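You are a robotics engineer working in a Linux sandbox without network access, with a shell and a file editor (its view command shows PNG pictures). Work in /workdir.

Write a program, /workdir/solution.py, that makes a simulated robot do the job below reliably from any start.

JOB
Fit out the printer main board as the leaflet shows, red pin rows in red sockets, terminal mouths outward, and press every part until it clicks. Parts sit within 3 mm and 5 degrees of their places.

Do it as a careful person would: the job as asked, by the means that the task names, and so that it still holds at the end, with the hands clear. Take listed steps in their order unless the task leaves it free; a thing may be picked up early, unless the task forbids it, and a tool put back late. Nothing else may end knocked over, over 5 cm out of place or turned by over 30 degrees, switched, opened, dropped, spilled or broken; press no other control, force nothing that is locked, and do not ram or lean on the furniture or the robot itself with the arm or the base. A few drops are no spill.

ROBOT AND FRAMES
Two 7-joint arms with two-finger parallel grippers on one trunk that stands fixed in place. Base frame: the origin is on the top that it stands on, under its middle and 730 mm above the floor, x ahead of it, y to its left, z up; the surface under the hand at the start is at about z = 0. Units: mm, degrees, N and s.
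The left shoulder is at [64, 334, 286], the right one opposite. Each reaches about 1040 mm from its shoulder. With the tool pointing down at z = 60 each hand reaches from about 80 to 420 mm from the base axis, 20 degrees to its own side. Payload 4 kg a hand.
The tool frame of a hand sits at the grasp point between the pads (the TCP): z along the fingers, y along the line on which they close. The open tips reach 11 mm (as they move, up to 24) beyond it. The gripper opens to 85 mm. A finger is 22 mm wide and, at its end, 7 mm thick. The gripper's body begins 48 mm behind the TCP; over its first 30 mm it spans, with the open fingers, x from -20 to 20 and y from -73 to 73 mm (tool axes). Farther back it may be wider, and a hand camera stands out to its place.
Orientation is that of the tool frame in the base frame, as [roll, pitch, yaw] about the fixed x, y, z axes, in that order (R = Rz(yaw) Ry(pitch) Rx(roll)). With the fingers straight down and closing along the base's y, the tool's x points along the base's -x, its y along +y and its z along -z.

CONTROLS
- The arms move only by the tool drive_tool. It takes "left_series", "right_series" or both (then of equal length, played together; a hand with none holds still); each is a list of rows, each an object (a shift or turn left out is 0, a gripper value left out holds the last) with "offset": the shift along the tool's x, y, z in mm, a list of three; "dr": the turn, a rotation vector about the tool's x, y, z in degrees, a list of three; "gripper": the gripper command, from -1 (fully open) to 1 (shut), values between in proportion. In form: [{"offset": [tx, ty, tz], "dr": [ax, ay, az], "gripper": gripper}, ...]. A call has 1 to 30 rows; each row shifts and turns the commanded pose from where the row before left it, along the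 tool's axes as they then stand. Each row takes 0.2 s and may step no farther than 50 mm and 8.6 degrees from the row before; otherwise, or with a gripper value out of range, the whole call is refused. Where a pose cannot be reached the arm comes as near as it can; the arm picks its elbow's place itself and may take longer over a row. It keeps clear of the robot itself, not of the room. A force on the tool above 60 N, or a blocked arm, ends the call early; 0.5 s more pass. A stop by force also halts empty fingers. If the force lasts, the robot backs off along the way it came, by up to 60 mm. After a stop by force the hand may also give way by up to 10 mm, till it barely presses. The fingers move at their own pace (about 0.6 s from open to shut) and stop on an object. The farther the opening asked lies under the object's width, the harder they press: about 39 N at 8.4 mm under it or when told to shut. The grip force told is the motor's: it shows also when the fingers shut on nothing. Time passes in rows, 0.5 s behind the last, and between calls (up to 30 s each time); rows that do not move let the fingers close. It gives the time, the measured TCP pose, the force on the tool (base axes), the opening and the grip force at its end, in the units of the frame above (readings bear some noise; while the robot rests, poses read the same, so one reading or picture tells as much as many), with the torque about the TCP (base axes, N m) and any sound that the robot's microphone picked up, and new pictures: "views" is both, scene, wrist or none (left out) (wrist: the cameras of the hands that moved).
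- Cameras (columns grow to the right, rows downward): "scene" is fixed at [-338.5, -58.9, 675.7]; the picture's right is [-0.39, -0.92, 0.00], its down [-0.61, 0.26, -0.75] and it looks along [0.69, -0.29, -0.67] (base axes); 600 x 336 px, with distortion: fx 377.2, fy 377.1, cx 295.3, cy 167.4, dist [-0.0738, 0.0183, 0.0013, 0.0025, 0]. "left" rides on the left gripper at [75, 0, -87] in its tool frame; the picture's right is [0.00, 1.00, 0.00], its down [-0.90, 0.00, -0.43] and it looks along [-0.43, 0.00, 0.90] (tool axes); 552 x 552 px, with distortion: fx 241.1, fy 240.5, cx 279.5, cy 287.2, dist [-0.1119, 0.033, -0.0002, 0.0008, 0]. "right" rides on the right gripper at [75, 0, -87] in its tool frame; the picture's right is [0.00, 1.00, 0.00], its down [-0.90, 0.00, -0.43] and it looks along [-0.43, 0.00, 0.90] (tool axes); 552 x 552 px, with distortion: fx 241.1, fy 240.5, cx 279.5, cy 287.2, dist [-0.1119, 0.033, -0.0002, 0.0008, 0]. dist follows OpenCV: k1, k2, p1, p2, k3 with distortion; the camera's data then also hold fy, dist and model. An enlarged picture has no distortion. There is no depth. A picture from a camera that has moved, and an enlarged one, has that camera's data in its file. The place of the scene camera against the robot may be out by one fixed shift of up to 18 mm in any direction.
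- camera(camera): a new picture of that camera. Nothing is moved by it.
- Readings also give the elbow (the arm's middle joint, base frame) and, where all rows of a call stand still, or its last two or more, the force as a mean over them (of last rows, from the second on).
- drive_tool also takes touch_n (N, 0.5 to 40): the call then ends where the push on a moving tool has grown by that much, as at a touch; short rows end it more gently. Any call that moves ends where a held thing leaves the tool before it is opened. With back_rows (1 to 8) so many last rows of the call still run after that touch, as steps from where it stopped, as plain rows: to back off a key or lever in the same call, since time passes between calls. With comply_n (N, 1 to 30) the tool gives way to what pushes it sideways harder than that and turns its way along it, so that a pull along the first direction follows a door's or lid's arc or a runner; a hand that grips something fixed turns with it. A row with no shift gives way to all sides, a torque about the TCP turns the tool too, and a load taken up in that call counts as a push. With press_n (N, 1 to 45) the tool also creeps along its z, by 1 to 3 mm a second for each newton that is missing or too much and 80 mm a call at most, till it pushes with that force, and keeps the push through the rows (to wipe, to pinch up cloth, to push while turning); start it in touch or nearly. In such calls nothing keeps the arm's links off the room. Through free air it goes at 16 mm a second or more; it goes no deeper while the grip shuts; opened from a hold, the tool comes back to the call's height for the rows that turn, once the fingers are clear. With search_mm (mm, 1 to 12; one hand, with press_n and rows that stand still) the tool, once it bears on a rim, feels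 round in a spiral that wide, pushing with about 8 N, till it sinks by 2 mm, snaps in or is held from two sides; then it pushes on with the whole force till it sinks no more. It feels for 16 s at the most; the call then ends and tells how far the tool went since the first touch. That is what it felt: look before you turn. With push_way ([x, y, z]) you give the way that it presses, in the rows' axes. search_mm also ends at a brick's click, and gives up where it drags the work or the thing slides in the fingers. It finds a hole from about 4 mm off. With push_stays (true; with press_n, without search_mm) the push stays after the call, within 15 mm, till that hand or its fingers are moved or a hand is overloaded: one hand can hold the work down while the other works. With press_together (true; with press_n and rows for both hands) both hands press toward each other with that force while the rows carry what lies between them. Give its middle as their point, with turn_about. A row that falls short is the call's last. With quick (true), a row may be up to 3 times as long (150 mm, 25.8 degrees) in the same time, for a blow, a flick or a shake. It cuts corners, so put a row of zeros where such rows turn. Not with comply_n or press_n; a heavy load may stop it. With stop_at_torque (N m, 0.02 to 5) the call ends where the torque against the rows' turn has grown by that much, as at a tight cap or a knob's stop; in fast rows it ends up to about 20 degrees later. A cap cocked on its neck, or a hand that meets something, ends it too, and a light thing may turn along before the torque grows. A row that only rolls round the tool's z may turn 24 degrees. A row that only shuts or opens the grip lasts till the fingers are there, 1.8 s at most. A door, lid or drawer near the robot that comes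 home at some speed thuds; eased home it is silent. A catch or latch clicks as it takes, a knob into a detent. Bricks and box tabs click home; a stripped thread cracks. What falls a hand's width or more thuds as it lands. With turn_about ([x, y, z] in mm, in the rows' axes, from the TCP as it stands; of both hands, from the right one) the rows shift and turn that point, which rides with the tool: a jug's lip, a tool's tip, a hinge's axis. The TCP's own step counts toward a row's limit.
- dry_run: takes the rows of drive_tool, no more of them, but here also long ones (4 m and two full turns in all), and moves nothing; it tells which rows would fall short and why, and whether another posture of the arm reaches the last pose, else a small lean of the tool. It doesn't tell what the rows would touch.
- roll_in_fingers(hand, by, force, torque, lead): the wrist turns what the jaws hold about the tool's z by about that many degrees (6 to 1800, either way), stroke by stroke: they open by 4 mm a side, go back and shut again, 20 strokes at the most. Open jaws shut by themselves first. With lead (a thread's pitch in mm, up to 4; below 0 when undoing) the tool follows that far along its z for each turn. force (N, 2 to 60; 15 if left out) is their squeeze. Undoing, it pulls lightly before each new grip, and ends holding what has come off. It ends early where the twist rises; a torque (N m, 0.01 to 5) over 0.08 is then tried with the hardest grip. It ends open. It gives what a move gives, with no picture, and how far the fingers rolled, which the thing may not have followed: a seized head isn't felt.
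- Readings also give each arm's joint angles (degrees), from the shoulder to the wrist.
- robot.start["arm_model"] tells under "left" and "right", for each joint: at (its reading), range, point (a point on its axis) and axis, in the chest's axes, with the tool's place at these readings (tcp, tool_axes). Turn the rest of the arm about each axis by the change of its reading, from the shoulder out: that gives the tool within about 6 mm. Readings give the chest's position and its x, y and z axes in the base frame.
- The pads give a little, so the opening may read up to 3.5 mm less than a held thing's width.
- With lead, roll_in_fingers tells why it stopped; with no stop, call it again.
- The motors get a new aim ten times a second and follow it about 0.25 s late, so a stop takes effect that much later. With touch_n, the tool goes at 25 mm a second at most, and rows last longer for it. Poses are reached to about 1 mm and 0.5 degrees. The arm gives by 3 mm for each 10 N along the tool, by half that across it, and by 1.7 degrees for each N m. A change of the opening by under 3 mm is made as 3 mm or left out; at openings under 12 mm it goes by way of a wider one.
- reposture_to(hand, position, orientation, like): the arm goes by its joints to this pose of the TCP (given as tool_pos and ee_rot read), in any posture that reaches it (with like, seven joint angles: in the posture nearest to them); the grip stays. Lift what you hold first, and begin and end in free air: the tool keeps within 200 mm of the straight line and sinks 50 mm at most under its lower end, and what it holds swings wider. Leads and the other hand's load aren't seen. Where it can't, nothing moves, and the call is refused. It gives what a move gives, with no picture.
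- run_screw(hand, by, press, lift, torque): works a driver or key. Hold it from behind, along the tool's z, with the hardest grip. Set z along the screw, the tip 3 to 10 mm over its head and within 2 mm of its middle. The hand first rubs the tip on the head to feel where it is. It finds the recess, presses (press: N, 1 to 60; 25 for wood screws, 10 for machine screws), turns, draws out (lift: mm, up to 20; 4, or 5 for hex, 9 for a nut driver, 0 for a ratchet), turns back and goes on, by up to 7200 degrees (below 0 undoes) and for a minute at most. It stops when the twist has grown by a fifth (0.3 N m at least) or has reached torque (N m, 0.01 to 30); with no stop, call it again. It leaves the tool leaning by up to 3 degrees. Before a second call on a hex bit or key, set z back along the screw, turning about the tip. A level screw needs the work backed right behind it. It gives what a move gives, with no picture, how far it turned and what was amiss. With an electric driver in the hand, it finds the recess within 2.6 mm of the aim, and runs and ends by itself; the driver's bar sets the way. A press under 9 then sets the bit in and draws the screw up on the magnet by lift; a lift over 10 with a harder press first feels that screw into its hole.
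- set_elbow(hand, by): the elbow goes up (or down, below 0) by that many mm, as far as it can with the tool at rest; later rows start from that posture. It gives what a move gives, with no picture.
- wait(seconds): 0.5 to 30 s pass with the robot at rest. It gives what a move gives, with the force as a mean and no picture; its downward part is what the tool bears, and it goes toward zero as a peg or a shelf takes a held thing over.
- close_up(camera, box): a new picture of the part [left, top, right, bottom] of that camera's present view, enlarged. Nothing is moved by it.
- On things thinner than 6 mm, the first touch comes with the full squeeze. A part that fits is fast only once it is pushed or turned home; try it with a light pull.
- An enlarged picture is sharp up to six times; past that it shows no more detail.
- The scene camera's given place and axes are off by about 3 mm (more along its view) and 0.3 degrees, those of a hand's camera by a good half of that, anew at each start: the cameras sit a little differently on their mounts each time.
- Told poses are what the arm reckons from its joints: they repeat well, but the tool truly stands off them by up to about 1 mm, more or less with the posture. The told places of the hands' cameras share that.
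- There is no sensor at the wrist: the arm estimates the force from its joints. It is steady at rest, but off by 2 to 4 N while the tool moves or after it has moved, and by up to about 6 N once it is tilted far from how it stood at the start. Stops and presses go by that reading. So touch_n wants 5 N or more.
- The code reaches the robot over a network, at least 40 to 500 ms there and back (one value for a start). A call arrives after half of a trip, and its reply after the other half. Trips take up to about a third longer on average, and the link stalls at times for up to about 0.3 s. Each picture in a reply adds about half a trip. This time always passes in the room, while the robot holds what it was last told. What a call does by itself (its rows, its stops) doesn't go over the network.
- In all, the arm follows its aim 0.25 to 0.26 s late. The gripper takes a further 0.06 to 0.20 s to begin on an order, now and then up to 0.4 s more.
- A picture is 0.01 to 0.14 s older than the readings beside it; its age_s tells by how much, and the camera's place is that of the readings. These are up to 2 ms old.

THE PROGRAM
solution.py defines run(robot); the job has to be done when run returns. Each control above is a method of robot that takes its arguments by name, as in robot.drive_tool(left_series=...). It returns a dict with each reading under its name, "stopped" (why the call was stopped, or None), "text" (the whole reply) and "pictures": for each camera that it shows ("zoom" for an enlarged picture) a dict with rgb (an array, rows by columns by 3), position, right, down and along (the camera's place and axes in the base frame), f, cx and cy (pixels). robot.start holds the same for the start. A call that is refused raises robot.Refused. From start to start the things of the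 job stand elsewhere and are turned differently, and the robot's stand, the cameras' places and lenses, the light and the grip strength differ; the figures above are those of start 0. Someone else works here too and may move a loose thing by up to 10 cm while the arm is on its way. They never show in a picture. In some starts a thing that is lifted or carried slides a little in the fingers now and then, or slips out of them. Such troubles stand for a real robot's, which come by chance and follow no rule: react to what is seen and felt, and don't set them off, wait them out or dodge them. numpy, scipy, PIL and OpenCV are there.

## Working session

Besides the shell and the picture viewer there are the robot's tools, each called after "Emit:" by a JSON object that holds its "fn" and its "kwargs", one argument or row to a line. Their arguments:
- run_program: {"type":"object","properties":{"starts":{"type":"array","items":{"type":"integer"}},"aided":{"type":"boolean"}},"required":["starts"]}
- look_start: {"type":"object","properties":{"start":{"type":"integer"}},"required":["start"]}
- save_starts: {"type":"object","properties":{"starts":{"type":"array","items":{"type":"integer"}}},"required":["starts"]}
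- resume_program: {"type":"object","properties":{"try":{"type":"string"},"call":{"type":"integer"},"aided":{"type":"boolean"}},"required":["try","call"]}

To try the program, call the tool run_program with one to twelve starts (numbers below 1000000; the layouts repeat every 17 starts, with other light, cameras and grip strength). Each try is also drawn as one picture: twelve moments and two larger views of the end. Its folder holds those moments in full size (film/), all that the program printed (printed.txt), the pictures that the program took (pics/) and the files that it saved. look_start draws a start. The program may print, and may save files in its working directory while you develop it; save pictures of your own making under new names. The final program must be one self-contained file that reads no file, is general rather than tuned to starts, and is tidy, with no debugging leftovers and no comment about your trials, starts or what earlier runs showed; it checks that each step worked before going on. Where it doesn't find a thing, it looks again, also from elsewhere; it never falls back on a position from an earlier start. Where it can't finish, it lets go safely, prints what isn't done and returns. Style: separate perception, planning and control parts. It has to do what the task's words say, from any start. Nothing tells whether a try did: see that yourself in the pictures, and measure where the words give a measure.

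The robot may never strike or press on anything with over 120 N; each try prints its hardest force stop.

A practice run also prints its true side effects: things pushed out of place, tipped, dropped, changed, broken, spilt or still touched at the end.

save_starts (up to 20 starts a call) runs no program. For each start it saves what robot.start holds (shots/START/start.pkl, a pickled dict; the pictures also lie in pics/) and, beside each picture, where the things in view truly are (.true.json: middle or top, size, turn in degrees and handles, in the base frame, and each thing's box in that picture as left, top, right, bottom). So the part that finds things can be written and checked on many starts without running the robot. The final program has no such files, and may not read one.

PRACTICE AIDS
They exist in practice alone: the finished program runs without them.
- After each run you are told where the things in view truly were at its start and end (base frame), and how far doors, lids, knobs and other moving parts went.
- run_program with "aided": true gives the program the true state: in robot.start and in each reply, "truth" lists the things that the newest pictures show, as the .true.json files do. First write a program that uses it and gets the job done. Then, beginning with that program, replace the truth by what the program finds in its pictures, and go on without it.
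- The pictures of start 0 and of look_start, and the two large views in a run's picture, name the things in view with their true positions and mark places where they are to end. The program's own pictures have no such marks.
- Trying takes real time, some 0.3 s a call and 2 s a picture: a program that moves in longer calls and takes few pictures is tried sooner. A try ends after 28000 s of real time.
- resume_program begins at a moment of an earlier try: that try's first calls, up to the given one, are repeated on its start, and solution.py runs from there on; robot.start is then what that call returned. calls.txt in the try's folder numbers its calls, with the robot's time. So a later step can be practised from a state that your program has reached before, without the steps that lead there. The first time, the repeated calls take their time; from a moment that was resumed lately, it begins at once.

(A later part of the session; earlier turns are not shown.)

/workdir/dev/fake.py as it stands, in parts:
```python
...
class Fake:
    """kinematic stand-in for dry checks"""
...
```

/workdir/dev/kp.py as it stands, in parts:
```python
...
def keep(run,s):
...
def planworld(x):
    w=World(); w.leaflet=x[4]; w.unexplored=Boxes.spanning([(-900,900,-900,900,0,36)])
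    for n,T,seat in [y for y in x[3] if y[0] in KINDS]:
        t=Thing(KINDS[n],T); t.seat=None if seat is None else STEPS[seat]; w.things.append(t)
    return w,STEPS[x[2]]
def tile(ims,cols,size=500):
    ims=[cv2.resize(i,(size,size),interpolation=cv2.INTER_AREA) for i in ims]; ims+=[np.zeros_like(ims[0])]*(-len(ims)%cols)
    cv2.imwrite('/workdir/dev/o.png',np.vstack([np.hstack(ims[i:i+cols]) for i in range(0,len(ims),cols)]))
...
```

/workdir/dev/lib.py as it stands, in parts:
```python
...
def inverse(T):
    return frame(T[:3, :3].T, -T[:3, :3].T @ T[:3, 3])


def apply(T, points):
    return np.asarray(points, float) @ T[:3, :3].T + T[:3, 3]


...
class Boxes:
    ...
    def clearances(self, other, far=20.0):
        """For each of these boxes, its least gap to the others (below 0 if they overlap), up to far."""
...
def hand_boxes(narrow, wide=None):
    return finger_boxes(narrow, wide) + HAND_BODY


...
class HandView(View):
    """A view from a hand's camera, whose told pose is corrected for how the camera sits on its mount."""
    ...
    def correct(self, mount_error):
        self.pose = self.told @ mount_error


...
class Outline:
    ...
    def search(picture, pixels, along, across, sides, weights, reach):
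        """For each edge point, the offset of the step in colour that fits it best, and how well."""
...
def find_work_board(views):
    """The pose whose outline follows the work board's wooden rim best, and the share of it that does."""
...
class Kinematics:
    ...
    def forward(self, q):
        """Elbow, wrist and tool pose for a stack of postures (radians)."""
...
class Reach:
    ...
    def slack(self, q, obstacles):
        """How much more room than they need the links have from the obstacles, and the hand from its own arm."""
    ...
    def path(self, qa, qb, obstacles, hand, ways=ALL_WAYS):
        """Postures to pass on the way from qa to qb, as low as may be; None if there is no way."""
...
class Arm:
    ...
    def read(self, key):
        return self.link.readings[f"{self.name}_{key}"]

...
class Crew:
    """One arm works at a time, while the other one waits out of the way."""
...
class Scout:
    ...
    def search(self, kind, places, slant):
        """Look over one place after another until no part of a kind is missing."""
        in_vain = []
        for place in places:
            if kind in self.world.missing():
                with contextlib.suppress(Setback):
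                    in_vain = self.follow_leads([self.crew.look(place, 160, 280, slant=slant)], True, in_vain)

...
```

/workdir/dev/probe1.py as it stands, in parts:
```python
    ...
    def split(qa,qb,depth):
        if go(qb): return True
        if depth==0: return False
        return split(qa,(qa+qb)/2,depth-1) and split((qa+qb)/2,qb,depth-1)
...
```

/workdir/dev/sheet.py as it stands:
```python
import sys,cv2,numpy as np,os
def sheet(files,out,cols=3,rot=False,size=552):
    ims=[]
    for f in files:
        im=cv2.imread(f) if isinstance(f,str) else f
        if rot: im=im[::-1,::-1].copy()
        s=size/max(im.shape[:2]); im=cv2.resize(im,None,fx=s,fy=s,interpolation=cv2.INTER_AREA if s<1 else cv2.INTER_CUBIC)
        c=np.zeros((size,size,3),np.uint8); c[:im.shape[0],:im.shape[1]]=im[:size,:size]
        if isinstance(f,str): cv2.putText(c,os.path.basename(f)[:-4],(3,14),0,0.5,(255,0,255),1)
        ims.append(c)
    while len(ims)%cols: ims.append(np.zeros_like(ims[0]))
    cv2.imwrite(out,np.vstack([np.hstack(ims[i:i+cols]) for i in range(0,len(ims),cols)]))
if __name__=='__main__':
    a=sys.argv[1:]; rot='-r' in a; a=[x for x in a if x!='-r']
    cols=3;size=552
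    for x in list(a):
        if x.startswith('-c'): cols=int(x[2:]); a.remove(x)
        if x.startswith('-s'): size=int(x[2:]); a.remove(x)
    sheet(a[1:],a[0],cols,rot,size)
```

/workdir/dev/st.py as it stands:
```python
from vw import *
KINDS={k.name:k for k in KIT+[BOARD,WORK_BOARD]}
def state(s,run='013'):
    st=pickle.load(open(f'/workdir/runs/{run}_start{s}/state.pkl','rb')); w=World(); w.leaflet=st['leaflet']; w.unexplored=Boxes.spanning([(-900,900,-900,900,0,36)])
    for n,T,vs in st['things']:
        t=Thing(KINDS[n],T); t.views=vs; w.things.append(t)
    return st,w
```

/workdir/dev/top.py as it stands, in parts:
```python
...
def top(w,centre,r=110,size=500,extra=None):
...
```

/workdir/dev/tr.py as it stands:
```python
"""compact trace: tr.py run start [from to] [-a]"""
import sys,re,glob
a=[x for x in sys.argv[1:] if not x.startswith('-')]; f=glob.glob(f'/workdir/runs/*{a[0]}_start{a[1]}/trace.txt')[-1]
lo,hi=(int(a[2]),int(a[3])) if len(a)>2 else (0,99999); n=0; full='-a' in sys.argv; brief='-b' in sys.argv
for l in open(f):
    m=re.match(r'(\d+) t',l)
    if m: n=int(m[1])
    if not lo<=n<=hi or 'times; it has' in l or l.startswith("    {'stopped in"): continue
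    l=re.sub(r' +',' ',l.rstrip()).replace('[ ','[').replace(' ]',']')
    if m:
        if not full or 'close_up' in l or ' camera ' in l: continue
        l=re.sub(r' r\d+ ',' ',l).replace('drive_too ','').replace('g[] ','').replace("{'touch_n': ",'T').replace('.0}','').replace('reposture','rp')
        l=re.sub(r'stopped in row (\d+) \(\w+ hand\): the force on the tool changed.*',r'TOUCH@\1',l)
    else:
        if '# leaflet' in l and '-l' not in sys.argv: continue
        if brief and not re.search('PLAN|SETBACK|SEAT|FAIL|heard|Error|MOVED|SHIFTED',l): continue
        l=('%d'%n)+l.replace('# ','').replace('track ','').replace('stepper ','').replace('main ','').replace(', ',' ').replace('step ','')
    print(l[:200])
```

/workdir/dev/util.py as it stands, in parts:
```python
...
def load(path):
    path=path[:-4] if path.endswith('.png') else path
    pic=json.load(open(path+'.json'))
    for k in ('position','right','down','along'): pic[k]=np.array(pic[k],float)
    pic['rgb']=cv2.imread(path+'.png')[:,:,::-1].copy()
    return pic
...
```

```bash
cd /workdir && cat src/60_arm.py
```

```text
# ======================================================================
# Control: one arm
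# ======================================================================

GUARD = 9.0             # newtons that end a move which should touch nothing
TOUCH = 6.0             # newtons that tell a touch


class Setback(Exception):
    """A step did not go as planned; some things may have gone astray in it."""

    def __init__(self, message, *astray):
        super().__init__(message)
        self.astray = astray


class Arm:
    """Moves one hand and keeps track of what it was told."""

    def __init__(self, link, name):
        self.link, self.name = link, name
        start = link.robot.start
        self.reach = Reach(Kinematics(start["arm_model"][name], np.array(start["chest position"])))
        self.lens = start["pictures"][name]
        self.mount_error = np.eye(4)
        self.offsets = [np.zeros(3)]            # of the tool as its pictures tell it, from the tool as it reads
        self.aim = self.pose
        self.stop = None                        # the stop at which the hand is down among things
        self.held = None                        # the part in the fingers
        self.grasp = self.hold = None           # its pose in the tool frame: as it was taken, and as it was last seen

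    def body(self):
        """The hand with what it holds, in the tool frame."""
        boxes = hand_boxes(self.opening)
        return boxes + self.held.kind.solid.at(self.hold) if self.held else boxes

    def read(self, key):
        return self.link.readings[f"{self.name}_{key}"]

    @property
    def pose(self):
        R = Rotation.from_euler("xyz", self.read("ee_rot"), degrees=True).as_matrix()
        return frame(R, self.read("tool_pos") + self.offset)

    @property
    def offset(self):
        return np.mean(self.offsets[-8:], axis=0)

    @property
    def posture(self):
        return np.radians(self.read("joint angles"))

    @property
    def opening(self):
        return float(self.read("finger_gap"))

    @property
    def has_hold(self):
        """Whether something keeps the fingers apart, once they have been shut."""
        return self.opening > 1.5

    @property
    def force(self):
        return np.array(self.read("contact_force"), float)

    def drive(self, rows, **options):
        return self.link.call("drive_tool", **{f"{self.name}_series": rows}, **options)["stopped"]

    def slide(self, T, step=20.0, **options):
        """Take the tool straight to a pose; gives the reason if it was stopped on the way."""
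        count = int(np.ceil(max(distance_between(self.aim, T) / step, angle_between(self.aim, T) / 6, 1)))
        poses = [blend(self.aim, T, i / count) for i in range(count + 1)]
        changes = [inverse(a) @ b for a, b in zip(poses, poses[1:])]
        rows = [{"offset": D[:3, 3].tolist(), "dr": Rotation.from_matrix(D[:3, :3]).as_rotvec(degrees=True).tolist()}
                for D in changes]
        for first in range(0, count, 30):
            stopped = self.drive(rows[first:first + 30], **options)
            if stopped:
                line = (T - self.aim)[:3, 3]
                on_line = blend(self.aim, T, np.clip((self.pose - self.aim)[:3, 3] @ line / max(line @ line, 1), 0, 1))
                self.aim = on_line if "touch_n" in options and distance_between(on_line, self.pose) < 3 else self.pose
                return stopped
        self.aim = T
        return None

    def approach(self, stop, tool, short=0.0):
        """From a stop's posture, go down to a tool pose near the stop's own, or short of it; tells whether all was free."""
        self.stop = stop
        heights = (stop.height, short) if short < stop.height else (short,)
        return not any(self.slide(moved(tool, height * stop.way), 4, touch_n=GUARD) for height in heights)

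    def withdraw(self):
        """If the hand is down at a stop, take it straight back up; tells whether it got there in one go."""
        stop, self.stop = self.stop, None
        if stop is None:
            return True
        above = moved(self.aim, max(stop.height + (stop.tool - self.aim)[:3, 3] @ stop.way, 0) * stop.way)
        if self.slide(above, 8):
            self.slide(above, 8)
            return False
        return True

    def push(self, way, limit, room):
        """Push along a way until something snaps in or slips, the force reaches a limit or the room is used up.

        The arm bends aside under load, which the aim makes up for. It eases off in the end.
        """
        start, calm, snaps, opening = self.pose, self.force, self.link.snaps, self.opening
        across = np.eye(3) - np.outer(way, way)
        for _ in range(20):
            force, gone = -self.force @ way, (self.pose - start)[:3, 3]
            slipped = np.linalg.norm(across @ gone) > 3 or abs(self.opening - opening) > 1.5
            if self.link.snaps > snaps or slipped or force > limit or gone @ way > room:
                break
            if self.slide(moved(self.aim, np.clip((limit + 3 - force) / 3, 1.5, 5) * way + 0.25 * across @ (self.force - calm)), 2):
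                break
        self.slide(frame(self.aim[:3, :3], self.pose[:3, 3]), 3)

    def swing(self, q, halvings=3):
        """Go to a posture by the joints; where the robot refuses that in one go, by halves."""
        T = self.reach.kin.forward(q)[2][0]
        orientation = Rotation.from_matrix(T[:3, :3]).as_euler("xyz", degrees=True)
        try:
            reply = self.link.call("reposture_to", hand=self.name, position=(T[:3, 3] - self.offset).tolist(),
                                   orientation=orientation.tolist(), like=np.degrees(q).tolist())
        except self.link.robot.Refused:
            reply = None
        if reply is None and halvings:
            for goal in ((self.posture + q) / 2, q):
                self.swing(goal, halvings - 1)
            return
        stopped = reply["stopped"] if reply else self.slide(T)
        self.aim = T
        if stopped or distance_between(self.pose, T) > 5:
            self.aim = self.pose
            raise Setback(f"a move of the {self.name} arm ended early: {(stopped or 'it fell short').split(';')[0]}")

    def set_opening(self, opening):
        self.drive([{"gripper": float(np.clip(1 - 2 * opening / FULL_OPENING, -1, 1))}])

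    def look(self, point, radius):
        """An enlarged picture of what lies within a radius of a point."""
        lens = self.lens
        p = apply(inverse(self.pose @ CAMERA_MOUNT @ self.mount_error), point)
        if p[2] < 20:
            raise Setback("the place is behind the camera")
        span = p[:2] / p[2] + np.array([[-1, -1], [1, 1], [-1, 1], [1, -1]]) * radius / p[2]
        r2 = np.minimum(np.sum(span ** 2, axis=1, keepdims=True), 2.5)
        pixels = span * (1 + lens["dist"][0] * r2 + lens["dist"][1] * r2 ** 2) * lens["f"] + (lens["cx"], lens["cy"])
        size = lens["rgb"].shape[0]
        half = np.clip(np.ptp(pixels, axis=0).max() / 2, size / 12, size / 2)
        middle = np.clip((pixels.min(axis=0) + pixels.max(axis=0)) / 2, half, size - half)
        box = np.round(np.concatenate([middle - half, middle + half])).astype(int).tolist()
        picture = self.link.call("close_up", camera=self.name, box=box)["pictures"]["zoom"]
        view = HandView(picture, self.mount_error, self.opening)
        before = self.offset
        self.offsets.append(view.tool[:3, 3] - self.read("tool_pos"))
        self.aim = moved(self.aim, self.offset - before)
        return view


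class Link:
    """The connection to the robot, with its newest readings and a count of the snaps that it has heard."""

    def __init__(self, robot):
        self.robot = robot
        self.readings = dict(robot.start)
        self.snaps = 0

    def call(self, control, **arguments):
        reply = getattr(self.robot, control)(**arguments)
        self.readings.update(reply)
        heard = " ".join(line for line in reply["text"].splitlines() if line.startswith("heard"))
        self.snaps += heard.count("snap") + heard.count("click")
        return reply
```

```bash
cd /workdir/dev && export OMP_NUM_THREADS=1 && cat vw.py | head -30; cat ../runs/024_start49/pics/010_zoom.json; grep -m12 -n "close_up\|camera" ../runs/024_start49/trace.txt | cut -c1-150
```

```text
import sys; sys.path.insert(0,'/workdir/dev')
import lib; from lib import *
import pickle
from sheet import sheet
def views(path): return pickle.load(open(path,'rb'))
np.set_printoptions(precision=2,suppress=True,linewidth=170)
def vrect(v,T,z,ar,br,res,grid=10,axes=(0,1,2)):
    a=np.arange(ar[0],ar[1],res);b=np.arange(br[1],br[0],-res)
    aa,bb=np.meshgrid(a,b); P=np.zeros(aa.shape+(3,)); P[...,axes[0]]=aa;P[...,axes[1]]=bb;P[...,axes[2]]=z
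    uv=v.project(apply(T,P)).astype(np.float32)
    im=cv2.remap(v.rgb[:,:,::-1].copy(),uv[...,0],uv[...,1],cv2.INTER_CUBIC)
    im=(255*(im/255.)**0.75).astype(np.uint8)
    if grid:
        o=im.copy()
        for x in np.arange(np.ceil(ar[0]/grid)*grid,ar[1],grid):
            c=int(round((x-ar[0])/res)); cv2.line(o,(c,0),(c,im.shape[0]),(255,0,255),1)
        for y in np.arange(np.ceil(br[0]/grid)*grid,br[1],grid):
            c=int(round((br[1]-y)/res)); cv2.line(o,(0,c),(im.shape[1],c),(255,0,255),1)
        im=cv2.addWeighted(im,0.65,o,0.35,0)
        for x in np.arange(np.ceil(ar[0]/grid)*grid,ar[1],grid):
            cv2.putText(im,'%g'%x,(int((x-ar[0])/res)-8,10),0,0.35,(0,0,255),1)
        for y in np.arange(np.ceil(br[0]/grid)*grid,br[1],grid):
            cv2.putText(im,'%g'%y,(0,int((br[1]-y)/res)+4),0,0.35,(0,0,255),1)
    return im
def tri(obs):
    A=np.zeros((3,3));b=np.zeros(3)
    for v,px in obs:
        d=v.rays(np.array(px,float)); M=np.eye(3)-np.outer(d,d); A+=M;b+=M@v.eye
    P=np.linalg.solve(A,b)
    return P,[np.round(v.project(P)-px,1).tolist() for v,px in obs]
{"position": [322.2, -442.3, 432.2], "right": [-0.7075, 0.7067, -0.0017], "down": [0.6373, 0.639, 0.4306], "along": [0.3053, 0.3036, -0.9026], "f": 474.7, "cx": 277.8, "cy": 445.8, "age_s": 0.095}8:8 t17.8 r94 close_up r  {'box': [151, 82, 407, 338]} -> p[ 375.  -388.4  345.2] F[-1.  -0.7  0.6] gap 85.0 
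10:9 t17.8 r97 close_up r  {'box': [270, 84, 520, 334]} -> p[ 375.  -388.4  345.2] F[-1.  -0.7  0.6] gap 85.0 
17:15 t35.2 r192 close_up l  {'box': [101, 138, 436, 473]} -> p[ 324.7 -183.8  344.9] F[-0.8 -0.4  0.7] gap 85.0 
19:16 t35.2 r196 camera l   -> p[ 324.7 -183.8  344.9] F[-0.8 -0.4  0.7] gap 85.0 
22:18 t38.0 r205 close_up l  {'box': [46, 154, 375, 483]} -> p[ 225.5 -127.   345.3] F[-1.1 -1.4  0.2] gap 85.0 
25:20 t40.0 r219 close_up l  {'box': [174, 83, 429, 338]} -> p[ 126.3 -141.   345. ] F[-0.3 -1.3  0.3] gap 85.0 
27:21 t40.0 r223 close_up l  {'box': [51, 85, 300, 334]} -> p[ 126.3 -141.   345. ] F[-0.3 -1.3  0.3] gap 85.0 
29:22 t40.0 r249 camera l   -> p[ 126.3 -141.   345. ] F[-0.3 -1.3  0.3] gap 85.0 
34:25 t48.4 r269 close_up l  {'box': [178, 203, 380, 406]} -> p[ 239.5 -247.8  118.4] F[-0.1 -0.3  1.3] gap 85.0 
37:27 t55.4 r304 close_up l  {'box': [193, 219, 365, 391]} -> p[ 317.5 -237.9  153.6] F[-0.9 -0.8  0. ] gap 85.0 
40:29 t59.4 r327 close_up l  {'box': [163, 150, 396, 383]} -> p[ 271.7 -195.4  102.1] F[-1.6  0.3  0.2] gap 85.0 
43:31 t64.5 r349 close_up l  {'box': [149, 0, 409, 260]} -> p[ 173.6 -132.4  141.9] F[-0.6 -0.5 -0.4] gap 85.0 
```

```bash
cd /workdir/dev && export OMP_NUM_THREADS=1 && cat > t65.py <<'E'
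from kp import *
import json,os,re
from PIL import Image
def pic(f):
    d=json.load(open(f)); d['rgb']=np.array(Image.open(f[:-4]+'png').convert('RGB')); return d
def overview(d):
    K=keep(*d.split('/')[-1].split('_start')); errs={}
    lines=[l for l in open(d+'/trace.txt') if 'close_up' in l]; fs=sorted(glob.glob(d+'/pics/*_zoom.json'),key=lambda f:int(os.path.basename(f).split('_')[0]))
    hand={int(l.split()[0]):l.split()[4] for l in lines}
    for x in K:
        if x[1]=='track': errs[hand[x[0]]]=inverse(x[4].told)@x[4].pose
        if x[1]=='rec' and x[2]!='main board' and x[0] in hand: errs[hand[x[0]]]=inverse(x[4][-1].told)@x[4][-1].pose
    vs=[HandView(pic(f),np.eye(4),85) for f in fs[:6]]
    return vs,[errs[l.split()[4]] for l in lines[:6]],[x for x in K if x[1]=='plan'][0]
if __name__=='__main__':
  for d in sorted(glob.glob('/workdir/runs/024_start*'))+sorted(glob.glob('/workdir/runs/023_start*')):
    s=int(d.split('start')[1])
    if s<17: continue
    vs,errs,x=overview(d)
    t=[t for t in json.load(open(glob.glob(f'/workdir/shots/{s%17}/pics/*scene*.true.json')[0]))['things'] if 'work board' in t['name']][0]
    def err(T): return '%s %5.2f'%((BENCH[:3,:3].T@(T[:3,3]-t['centre']))[:2].round(1),(np.degrees(np.arctan2(T[1,0],T[0,0]))-t['yaw']+90)%180-90)
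    old=planworld(x)[0].the(WORK_BOARD).pose
    for v,e in zip(vs,errs): v.correct(e)
    new,share=find_work_board(vs[:2]+vs[4:])
    print(d[-11:],err(old),'|',err(new),'%.2f'%share,flush=True)
E
python3 t65.py
```

```text
024_start23 [ 4.2 -5. ]  0.30 | [ 1.7 -0. ]  0.00 0.47
024_start25 [0.7 1. ]  0.00 | [ 0.7 -0. ]  0.00 0.59Traceback (most recent call last):
  File "/workdir/dev/t65.py", line 20, in <module>
    t=[t for t in json.load(open(glob.glob(f'/workdir/shots/{s%17}/pics/*scene*.true.json')[0]))['things'] if 'work board' in t['name']][0]
      ~~~~~~~~~~~~~~~~~~~~~~~~~~~~~~~~~~~~~~~~~~~~~~~~~~~~~~~~~~~~~~~~~~~~~~~~~~~~~~~~~~~~~~~~~~~~~~~~~~~~~~~~~~~~~~~~~~~~~~~~~~~~~~~~~~^^^
IndexError: list index out of range
```

```bash
cd /workdir/dev && export OMP_NUM_THREADS=1 && python3 - <<'E'
s=open('t65.py').read()
s=s.replace("t=[t for t in json.load(open(glob.glob(f'/workdir/shots/{s%17}/pics/*scene*.true.json')[0]))['things'] if 'work board' in t['name']][0]",
"t=[t for f in glob.glob(f'/workdir/shots/{s%17}/pics/*.true.json') for t in json.load(open(f))['things'] if 'work board' in t['name']]\n    t=t[0] if t else dict(centre=np.array([246.,-248,0]),yaw=-45)")
open('t65.py','w').write(s)
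E
python3 t65.py
```

```text
024_start23 [ 4.2 -5. ]  0.30 | [ 1.7 -0. ]  0.00 0.47
024_start25 [0.7 1. ]  0.00 | [ 0.7 -0. ]  0.00 0.59
024_start26 [4.2 0.4]  0.20 | [1.7 1.4]  0.00 0.50
024_start27 [ 2.2 -0.5] -0.40 | [2.7 1. ]  0.00 0.60
024_start28 [-1.   0.3]  0.00 | [-0.  -0.7]  0.00 0.51
024_start29 [ 5.5 -3.2]  0.50 | [ 2.  -1.7]  0.00 0.49
024_start32 [0.7 0.4]  0.00 | [0.7 1.4]  0.00 0.53
024_start45 [ 2.  -2.2] -0.30 | [ 1.  -1.7]  0.00 0.54Traceback (most recent call last):
  File "/workdir/dev/t65.py", line 19, in <module>
    vs,errs,x=overview(d)
              ~~~~~~~~^^^
  File "/workdir/dev/t65.py", line 9, in overview
    hand={int(l.split()[0]):l.split()[4] for l in lines}
          ~~~^^^^^^^^^^^^^^
ValueError: invalid literal for int() with base 10: 'picture'
```

```bash
cd /workdir/dev && export OMP_NUM_THREADS=1 && python3 tr.py 024 26 226 280 -a -l | cut -c1-175
```

```text
226 t551.5 l 3 rows [-1.08 -0.64 5.03] -> p[266.1 -218.2 62.] F[-1.9 4.8 28.3] gap 12.9
226 {'heard': 'snap'}
227 t553.6 l 7 rows [2.16 1.46 -18.36] -> p[266.2 -218.4 62.1] F[0.8 -2.4 1.5] gap 12.9
228 t554.9 l 1 rows [0 0 0] g[0.37] -> p[266.1 -217.1 61.] F[1. 0. 1.1] gap 26.7
229 t556.4 l 4 rows [-0.83 0.08 -30.62] -> p[266.3 -217.5 92.5] F[1.4 -0.2 0.2] gap 26.7
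230 board m 0.79 s 0.49 [0.02 -0.13 -0.16] [0.1 0.2 -0.0] err [-0.11 0.18 -0.76] tilt 0/0 pre [-0.05 0.35 -0.6] tilt 0/0
230 driver m 0.91 s 0.78 [0.26 0.04 0.3] [0.2 -1.1 0.1] err [-0.15 0.09 -0.47] tilt 1/0 pre [-0.18 0.12 -0.76] tilt 0/0
230 rel [0.26 0.04 0.3] [0.2 -1.1 0.1] aside 0.28
230 SEAT driver True
231 {'taken': ''}
231 leaflet 0.96 ref 0.72
231 PLAN driver driver t104 l w20 s90 -14>-14 [114 14] c23.8 [140. 46. 19.] 2s
232 t563.6 rp l -> p[135.5 -65. 119.5] F[0.1 -1.2 0.9] gap 26.7
233 t564.8 rp l -> p[135.2 -65.5 80.8] F[0.4 -1.6 1.1] gap 26.7
234 driver m 0.90 s 0.83 [-0.03 0.68 0.24] [0.1 0.2 -0.1] err [-0.38 -0.89 0.09] tilt 104/104 pre [-0.88 -0.39 0.14] tilt 104/104
235 t566.1 l 1 rows [0.16 0.62 -0.04] T9 -> p[135.3 -65.6 80.9] F[0.6 -1.7 1.] gap 26.7
236 t568.8 l 10 rows [9.81 -0.03 38.78] T9 -> p[135.9 -66.5 40.5] F[-0.2 -0.6 0.6] gap 26.7
237 t569.9 l 1 rows [0 0 0] g[1.0] -> p[135.8 -66.4 40.4] F[0.3 -0.7 1.1] gap 20.5
238 t571.8 l 6 rows [-9.82 0.03 -38.82] -> p[136.5 -66. 81.] F[1.1 -1.1 -0.5] gap 20.5
239 t574.2 rp l -> p[103.8 -75.7 80.1] F[0. -0.1 0.2] gap 20.5
240 driver m 0.86 s 0.73 [0.03 0.43 -0.4] [0.2 -0.0 -0.7] err [-1.33 -0.83 0.11] tilt 104/104 pre [-0.83 -0.58 -0.01] tilt 104/104
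241 t575.6 l 1 rows [0.07 0.01 -0.01] T9 -> p[103.7 -75.5 80.2] F[0.1 -0.1 0.2] gap 20.5
242 t578.1 l 9 rows [8.46 0. 32.93] T9 -> p[103.4 -75.1 46.2] F[0.5 -0.2 0.8] gap 20.5
243 t580.8 l 14 rows [3.48 0. 13.56] T6 -> p[102.9 -75.2 40.2] F[0. -0.4 0.8] gap 20.5 TOUCH@10
244 t582.5 l 1 rows [0 0 0] g[0.35] -> p[102.9 -75.3 40.2] F[-0.2 -0.8 0.4] gap 27.1
245 t584.4 l 6 rows [-10.06 0. -39.17] -> p[103.1 -75.2 80.2] F[1.9 -0.4 0.3] gap 27.1
246 driver m 0.91 s 0.87 [0.06 0.27 0.16] [0.2 0.0 -0.1] err [-0.74 -0.62 0.16] tilt 104/104 pre [-0.83 -0.35 0.14] tilt 104/104
247 {'taken': ''}
247 leaflet 0.99 ref 0.72
247 PLAN driver driver t104 l w20 s45 59>-33 [225 77] c14.7 [123. 17. 19.] 2s
248 t593.0 rp l -> p[84. -141.6 121.8] F[0.7 -0.3 1.5] gap 27.1
249 t596.7 rp l -> p[215.4 -71.3 111.9] F[0.6 -0.3 0.6] gap 27.1
250 t600.7 rp l -> p[115.7 -80.2 75.7] F[-1. -0.6 -1.7] gap 27.1
251 driver m 0.93 s 0.91 [-0.09 -1.21 -0.71] [-0.1 0.1 -0.0] err [-1.01 0.75 0.25] tilt 104/104 pre [-0.74 -0.62 0.14] tilt 104/104
252 t602.2 l 1 rows [0.5 1.29 0.63] T9 -> p[115.6 -79.2 75.5] F[-1.4 -1.1 -0.3] gap 27.1
253 t604.9 l 10 rows [-34.38 0.01 20.44] T9 -> p[115.7 -78.9 35.7] F[1.1 0.7 -0.3] gap 27.1
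254 t606.2 l 1 rows [0 0 0] g[1.0] -> p[115.8 -78.8 36.4] F[0.2 -0.4 -0.4] gap 20.5
255 t607.9 l 5 rows [34.25 -0.01 -20.37] -> p[115.7 -78.6 76.8] F[-1. 0.5 -0.9] gap 20.5
256 t612.3 rp l -> p[167.2 -99.8 119.7] F[0.1 0.4 0.1] gap 20.5
257 t616.2 rp l -> p[217.4 -119.3 80.] F[-1. 0.7 0.5] gap 20.5
258 driver m 0.88 s 0.72 [0.27 -0.47 -0.31] [-0.3 -0.3 0.4] err [-1.17 1.56 0.06] tilt 12/13 pre [-0.81 1.9 0.32] tilt 12/13
259 t617.5 l 1 rows [0.06 -0.05 0.05] T9 -> p[217. -119.5 80.4] F[0.9 0.9 0.4] gap 20.5
260 t620.0 l 9 rows [18.52 0. 28.51] T9 -> p[216.7 -119.5 45.1] F[-0.1 0. 0.1] gap 20.5
261 t622.8 l 14 rows [7.62 0. 11.74] T6 -> p[216.7 -120.1 40.4] F[-1.4 0.6 1.1] gap 20.5 TOUCH@10
262 t623.9 l 1 rows [0 0 0] g[0.35] -> p[217.9 -119.9 40.2] F[-1. 0.1 0.1] gap 27.1
263 t625.6 l 5 rows [-21.57 0. -33.21] -> p[217. -119.2 79.7] F[0.4 -0.4 -0.1] gap 27.1
264 driver m 0.95 s 0.89 [2.0 0.24 -0.18] [0.0 0.1 0.5] err [-1.1 1.43 -0.18] tilt 0/0 pre [-1.69 3.38 0.] tilt 0/0
265 {'taken': ''}
265 leaflet 0.98 ref 0.72
265 PLAN driver driver t0 l w13 s0 -0>0 board c2.4 [224. 77. 23.] 0s
266 t629.6 rp l -> p[215.6 -115.3 120.2] F[0.2 -0.4 -0.3] gap 27.1
267 t634.2 rp l -> p[215.9 -113. 120.1] F[0.9 -1.4 -0.6] gap 27.1
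268 t639.0 rp l -> p[214.2 -107.3 80.2] F[0.4 -0.9 1.5] gap 27.1
269 driver m 0.93 s 0.90 [1.86 -0.05 -0.09] [0.1 0.1 -0.0] err [-0.83 -0.41 -0.09] tilt 0/0 pre [-1.1 1.43 0.] tilt 0/0
270 t640.6 l 1 rows [1.91 0.09 0.07] T9 -> p[214.7 -108.9 80.1] F[0.1 -0.8 0.9] gap 27.1
271 t642.9 l 8 rows [0.03 0.05 30.] T9 -> p[214.8 -108.5 49.5] F[0.6 -1.1 0.2] gap 27.1
272 t644.0 l 1 rows [0 0 0] g[1.0] -> p[214.8 -108.6 49.6] F[0.5 -1.3 0.4] gap 12.9
273 t645.5 l 4 rows [-0.03 -0.05 -30.09] -> p[214.8 -108.7 79.9] F[0.5 -0.6 -0.1] gap 12.9
274 t647.2 rp l -> p[248. -170.9 119.3] F[0.6 0.2 0.1] gap 12.9
275 t648.9 rp l -> p[282.8 -235.1 92.1] F[0.6 0.2 0.1] gap 12.9
276 board m 0.41 s 0.04 FAIL [0.59 -0.99 -0.12] [0.1 -0.5 -0.1] err [-15.59 -14.82 -0.89] tilt 1/0 pre [-15.11 -13.82 -0.76] tilt 0/0
276 SETBACK the board is not where it was
277 t650.5 l 1 rows [0 0 0] g[1.0] -> p[282.5 -234.9 92.3] F[1.1 -0.1 0.7] gap 12.9
278 t652.2 rp l -> p[248.5 -170.3 120.3] F[0.7 -0.5 -0.5] gap 12.9
279 t653.9 rp l -> p[214.4 -107.1 80.3] F[2. 0.5 0.9] gap 12.9
280 t654.9 l 1 rows [-0.01 0. 0.01] T9 -> p[214.3 -107. 79.9] F[2. 0.3 0.8] gap 12.9
```

```bash
cd /workdir/dev && export OMP_NUM_THREADS=1 && R=../runs/024_start26; grep -n "^--- 24[6-9]\|^--- 25[0-8]" -A14 $R/texts.txt | grep -i "^[0-9]*:---\|left.*joint\|note\|went\|way" | cut -c1-200 | head -50; ls $R/pics | grep png | tr '\n' ' ' | cut -c1-1500; sed -n 245,280p $R/calls.txt | cut -c1-120
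```

```text
3582:--- 246
3584:--- 247
3586:--- 248
3594-left_joint angles: [94.4, 24.7, 14.2, 129.5, 68.5, -12.4, -82.2]
3606:--- 249
3614-left_joint angles: [57.0, 30.8, 17.3, 132.9, 86.6, -44.6, -27.0]
3626:--- 250
3634-left_joint angles: [58.8, 64.2, 0.9, 74.5, 146.6, -93.9, -24.1]
3646:--- 251
3648:--- 252
3656-left_joint angles: [58.7, 64.2, 1.0, 74.7, 146.6, -93.8, -24.0]
3669:--- 253
3677-left_joint angles: [58.8, 68.5, 1.2, 73.5, 146.4, -91.3, -22.2]
3690:--- 254
3699-left_joint angles: [58.9, 68.0, 1.3, 74.0, 146.5, -90.8, -22.1]
3713:--- 255
3721-left_joint angles: [58.9, 63.6, 1.3, 75.3, 146.5, -93.5, -23.8]
3734:--- 256
3742-left_joint angles: [75.4, 58.9, 22.7, 63.5, 151.1, -103.2, -92.1]
3754:--- 257
3762-left_joint angles: [89.9, 65.4, 42.7, 59.2, 153.9, -98.1, -152.8]
3774:--- 258
3784-left_joint angles: [90.5, 65.8, 44.3, 59.1, 152.7, -98.7, -152.0]
000_left.png 000_right.png 000_scene.png 008_zoom.png 009_zoom.png 017_zoom.png 018_scene.png 020_zoom.png 022_zoom.png 023_zoom.png 024_scene.png 027_zoom.png 030_zoom.png 034_zoom.png 037_zoom.png 038_scene.png 045_zoom.png 048_zoom.png 050_zoom.png 053_zoom.png 054_scene.png 057_zoom.png 065_zoom.png 066_scene.png 070_zoom.png 072_zoom.png 073_scene.png 075_zoom.png 078_zoom.png 079_scene.png 082_zoom.png 086_zoom.png 087_scene.png 089_zoom.png 093_zoom.png 094_scene.png 096_zoom.png 101_zoom.png 102_scene.png 104_zoom.png 106_zoom.png 107_scene.png 110_zoom.png 114_zoom.png 115_scene.png 117_zoom.png 120_zoom.png 121_scene.png 123_zoom.png 125_zoom.png 126_scene.png 128_zoom.png 130_zoom.png 131_scene.png 133_zoom.png 135_zoom.png 136_scene.png 139_zoom.png 146_zoom.png 153_zoom.png 154_scene.png 158_zoom.png 168_zoom.png 174_zoom.png 175_scene.png 178_zoom.png 187_zoom.png 199_zoom.png 200_scene.png 203_zoom.png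 209_zoom.png 216_zoom.png 217_scene.png 221_zoom.png 231_zoom.png 237_zoom.png 238_scene.png 241_zoom.png 250_zoom.png 261_zoom.png 262_scene.png 265_zoom.png 271_zoom.png 277_zoom.png 278_scene.png 282_zoom.png 290_zoom.png 296_zoom.png 297_scene.png 301_zoom.png 308_zoom.png 318_scene.png 320_zoom.png 322_zoom.png 324_zoom.png 325_scene.png 327_zoom.png 328_scene.png 330_zoom.png 332_zoom.png 333_scene.png 335_zoom.png 348_zoom.png 358_zoom.png 359_scene.png 363_zoom.png 371_zoom.png 377_zoom.png 378_scene.png 381_zoom.png 388_zoom.png 394_zoom.png 395_scene.pn
245 584.4 s drive_tool
246 584.5 s close_up
247 585.0 s camera
248 593.0 s reposture_to
249 596.7 s reposture_to
250 600.7 s reposture_to
251 600.9 s close_up
252 602.2 s drive_tool
253 604.9 s drive_tool
254 606.2 s drive_tool
255 607.9 s drive_tool
256 612.3 s reposture_to
257 616.2 s reposture_to
258 616.4 s close_up
259 617.5 s drive_tool
260 620.0 s drive_tool
261 622.8 s drive_tool
262 623.9 s drive_tool
263 625.6 s drive_tool
264 625.8 s close_up
265 626.5 s camera
266 629.6 s reposture_to
267 634.2 s reposture_to
268 639.0 s reposture_to
269 639.2 s close_up
270 640.6 s drive_tool
271 642.9 s drive_tool
272 644.0 s drive_tool
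273 645.5 s drive_tool
274 647.2 s reposture_to
275 648.9 s reposture_to
276 649.1 s close_up
277 650.5 s drive_tool
278 652.2 s reposture_to
279 653.9 s reposture_to
280 654.9 s drive_tool
```

```bash
cd /workdir/dev && export OMP_NUM_THREADS=1 && python3 - <<'E'
import cv2,numpy as np,json
R='../runs/024_start26/pics/'
ims=[]
for n in (238,262,278,297,395):
    im=cv2.imread(R+'%d_scene.png'%n); ims.append(cv2.resize(im[70:250,200:400],None,fx=2.5,fy=2.5,interpolation=cv2.INTER_CUBIC))
import glob,os
fs=sorted(int(os.path.basename(f).split('_')[0]) for f in glob.glob(R+'*_scene.png')); print(fs)
im=cv2.imread(R+'%d_scene.png'%[f for f in fs if f>395][1]); ims.append(cv2.resize(im[70:250,200:400],None,fx=2.5,fy=2.5,interpolation=cv2.INTER_CUBIC))
cv2.imwrite('o.png',np.vstack([np.hstack(ims[:3]),np.hstack(ims[3:])]))
E
```

```text
[0, 18, 24, 38, 54, 66, 73, 79, 87, 94, 102, 107, 115, 121, 126, 131, 136, 154, 175, 200, 217, 238, 262, 278, 297, 318, 325, 328, 333, 359, 378, 395, 417, 433, 449, 468, 492, 512, 545, 562, 591, 611, 633, 652, 672, 699]
```

View /workdir/dev/o.png

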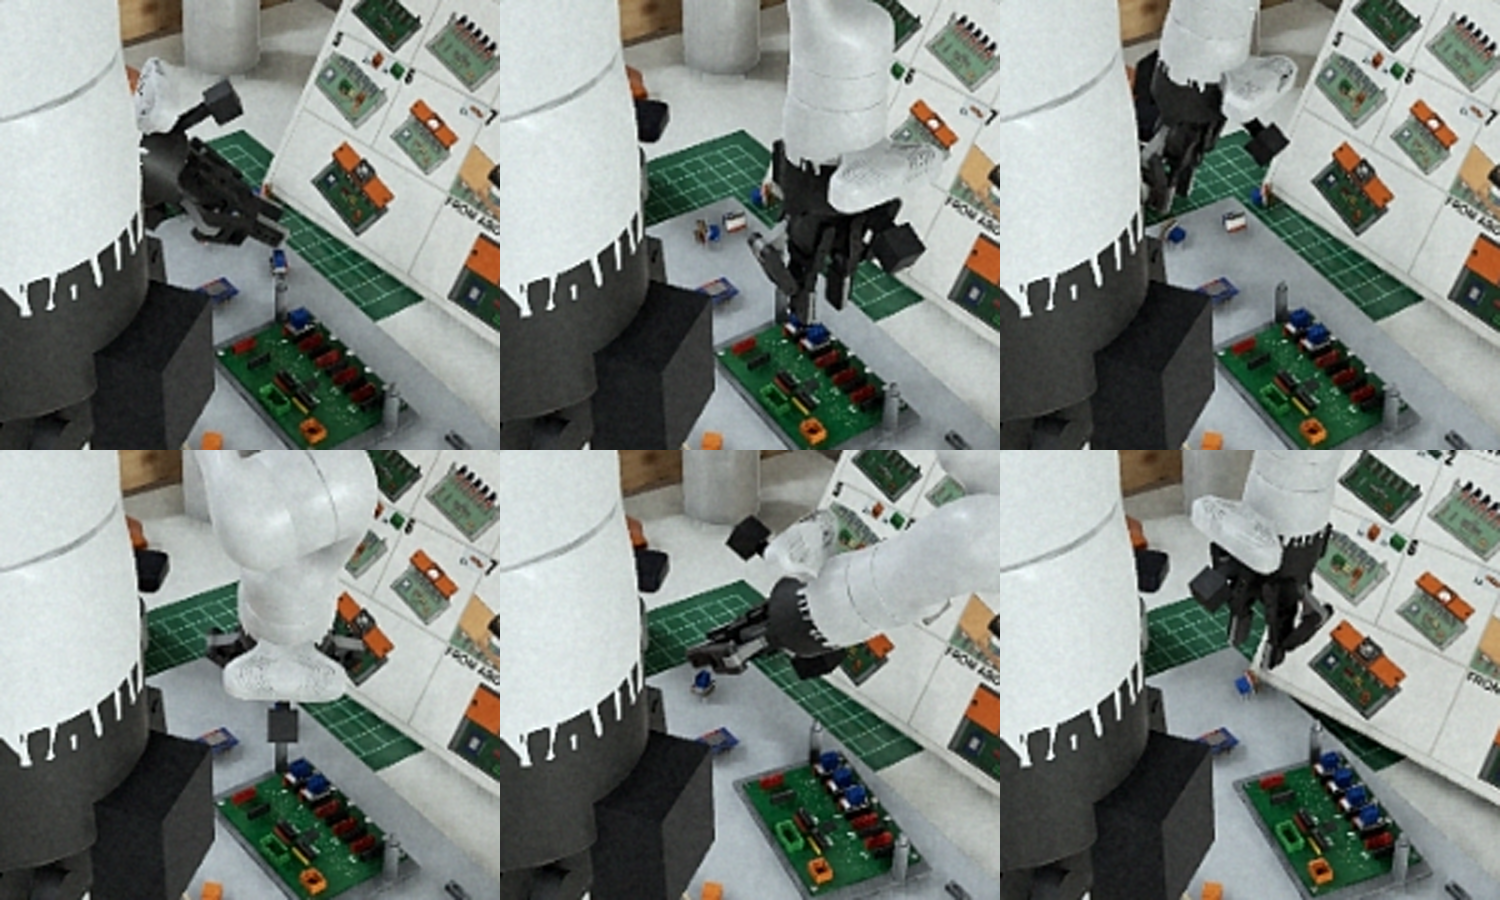

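```bash
cd /workdir/dev && export OMP_NUM_THREADS=1 && python3 tr.py 024 26 378 400 -a -l | cut -c1-175; python3 - <<'E'
import json,glob
for f in glob.glob('/workdir/shots/9/pics/*.true.json'):
    print([t for t in json.load(open(f))['things'] if 'leaflet' in t['name']])
E
grep -n -i "leaflet" ../runs/024_start26/printed.txt | head
```

```text
378 t863.5 l 1 rows [0 0 0] g[0.36] -> p[313.5 -243.8 61.4] F[1.4 0.1 0.2] gap 27.7
379 t865.0 l 4 rows [-0.55 0.38 -30.27] -> p[313.2 -243.9 91.9] F[0.7 0.5 0.9] gap 27.7
380 board m 0.82 s 0.55 [0.45 -0.05 -0.01] [0.1 -0.1 -0.1] err [0.49 -0.24 -0.57] tilt 0/0 pre [0.34 0.13 -0.56] tilt 0/0
380 driver m 0.71 s 0.62 [-0.33 -0.05 0.39] [-0.1 1.2 0.1] err [-0.16 -0.03 -0.22] tilt 1/0 pre [-0.08 -0.09 -0.61] tilt 0/0
380 rel [-0.33 -0.05 0.39] [-0.1 1.2 0.1] aside 0.34
380 SEAT driver True
381 {'taken': ''}
381 leaflet 0.96 ref 0.72
381 PLAN driver driver t104 l ROUGH tl12 w30 s110 -12>-12 [166 89] c38.4 [103. 137. 7.] 2s
382 t873.7 rp l -> p[180.1 12.3 119.3] F[0.5 -1. 0.5] gap 27.7
383 t874.9 rp l -> p[180.3 12.4 77.2] F[1.1 0. 1.1] gap 27.7
384 t876.0 l 1 rows [0 0 0] g[0.15] -> p[180.1 12. 78.4] F[1. 1.2 1.3] gap 35.6
385 driver m 0.94 s 0.79 [-0.09 -0.29 0.02] [-0.1 0.0 0.0] err [-1.07 0.41 0.22] tilt 104/104 pre [-0.99 0.16 0.14] tilt 104/104
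386 t877.4 l 1 rows [-0.1 0.26 -0.03] T9 -> p[180. 11.9 78.3] F[1.3 0.3 0.8] gap 35.6
387 t880.7 l 13 rows [-0.02 0.07 50.] T9 -> p[174.2 20.4 29.4] F[-0.1 -0.2 0.] gap 35.6
388 t882.0 l 1 rows [0 0 0] g[1.0] -> p[174.3 20.3 29.9] F[0. -0.5 1.3] gap 20.8
389 t884.1 l 7 rows [0.02 -0.07 -49.98] -> p[180.3 12.2 78.5] F[0.6 0.3 -1.9] gap 20.8
390 t886.0 rp l -> p[182.7 -67.4 81.2] F[0.5 -0.5 -1.1] gap 20.8
391 t886.9 l 1 rows [-0. 0. 0.] T9 -> p[182.6 -67.1 81.1] F[0.4 -0.6 -0.9] gap 20.8
392 t889.4 l 9 rows [0. 0. 34.] T9 -> p[176.9 -63.4 47.6] F[0.1 -0.5 1.2] gap 20.8
393 t892.1 l 14 rows [0. -2.91 13.69] T6 -> p[177.1 -63.1 42.1] F[-0.2 -0.7 0.6] gap 20.8 TOUCH@10
394 t893.2 l 1 rows [0 0 0] g[0.16] -> p[177.1 -63.1 42.] F[-0.2 -0.8 0.5] gap 35.3
395 t895.0 l 5 rows [-0. -0. -39.84] -> p[183.4 -67.9 81.7] F[0.3 -0.4 1.1] gap 35.3
396 driver m 0.94 s 0.86 [-0.09 -0.75 0.23] [-2.4 0.0 -0.5] err [-1.41 -0.26 0.17] tilt 104/104 pre [-1.07 -0.4 0.14] tilt 104/104
397 {'taken': ''}
397 LEAFLET MOVED 0.04 ref 0.72 [294. 172. 0.] [341. 164. 0.] 9.000000000000146
397 PLAN driver driver t104 l w20 s105 1>1 [154 84] c23.0 [164. 79. 19.] 1s
398 t901.7 l 1 rows [0 0 0] g[0.38] -> p[183.3 -67.5 81.3] F[0.2 -0.4 0.9] gap 26.4
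399 t903.4 rp l -> p[173.1 -60.6 80.3] F[1.7 0.2 0.9] gap 26.4
400 driver m 0.91 s 0.82 [0.01 -0.01 -0.42] [-0.1 0.1 0.1] err [-1.06 -0.06 0.23] tilt 104/104 pre [-1.41 -0.26 0.14] tilt 104/104
[{'name': 'main board leaflet', 'centre': [390.0, -11.0, 133.0], 'size': [420.0, 193.0, 265.0], 'yaw': -39.0, 'tilt': 0, 'foot_top_z': [0.0, 265.0], 'box': [128, 48, 274, 256]}]
[{'name': 'main board leaflet', 'centre': [390.0, -11.0, 133.0], 'size': [420.0, 193.0, 265.0], 'yaw': -39.0, 'tilt': 0, 'foot_top_z': [0.0, 265.0], 'box': [450, 140, 571, 319]}]
[{'name': 'main board leaflet', 'centre': [390.0, -11.0, 133.0], 'size': [420.0, 193.0, 265.0], 'yaw': -39.0, 'tilt': 0, 'foot_top_z': [0.0, 265.0], 'box': [173, -27, 577, 385]}]
```

```bash
cd /workdir/dev && export OMP_NUM_THREADS=1 && cat > t66.py <<'E'
from top import *
from kp import keep,planworld,tile
import re
K=keep('024',26)
x=[x for x in K if x[0]==381 and x[1]=='plan'][0]; w,seat=planworld(x); c=Crew(Fake(9),w); arm=c.arms['left']
txt=open('../runs/024_start26/texts.txt').read()
def q(n): return np.radians(eval(re.search(r'--- %d\n.*?left_joint angles: (\[.*?\])'%n,txt,re.S)[1]))
for a,b in ((379,382),(382,383),(383,387),(387,389),(389,390)):
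    qs=q(a)+np.linspace(0,1,41)[:,None]*(q(b)-q(a)); T=arm.reach.kin.forward(qs)[2]; H=hand_boxes(35.6)
    r=H.at(T).clearances(w.leaflet,60).reshape(len(T),-1); i,j=np.unravel_index(r.argmin(),r.shape)
    print(a,b,np.degrees(q(b)-q(a)).round(),'hand %.1f box %d at %d'%(r.min(),j,i),'links %.0f'%arm.reach.slack(qs,w.leaflet).min(),'tool x',(BENCH[:3,:3].T@T[-1][:3,0]).round(2),'y',(BENCH[:3,:3].T@T[-1][:3,1]).round(2))
ims=[cv2.cvtColor(x[4].rgb,cv2.COLOR_RGB2BGR) for x in K if x[1]=='track' and x[0] in(385,396,400)]
ims+=[top(w,(130,150),120,500,hand_boxes(35.6).at(arm.reach.kin.forward(q(n))[2][0])) for n in (387,390)]
ims+=[cv2.cvtColor(x[4][0].rgb,cv2.COLOR_RGB2BGR) for x in K if x[1]=='rec' and np.linalg.norm(apply(inverse(BENCH),x[3])[:2]-(103,137))<20]
tile(ims[:6],3)
E
python3 t66.py
```

```text
379 382 [  8. -28.  20.  50. -23. -12. -79.] hand 47.7 box 0 at 40 links 101 tool x [-0.12 -0.99  0.  ] y [-0.97  0.12  0.21]
382 383 [-0.  5. -1.  2.  0. -7.  0.] hand 26.6 box 0 at 40 links 146 tool x [-0.12 -0.99  0.  ] y [-0.97  0.12  0.21]
383 387 [-0.  6. -1.  3.  0. -9. -0.] hand 0.1 box 0 at 40 links 119 tool x [-0.11 -0.99  0.  ] y [-0.97  0.11  0.21]
387 389 [-1. -6. -0. -3.  1.  9. -1.] hand 0.1 box 0 at 0 links 119 tool x [-0.11 -0.99  0.  ] y [-0.97  0.11  0.21]
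389 390 [  3.   5.   3. -13.  -6.   6. -16.] hand 26.9 box 0 at 0 links 146 tool x [ 0.23 -0.97  0.  ] y [-0.95 -0.22  0.21]
```

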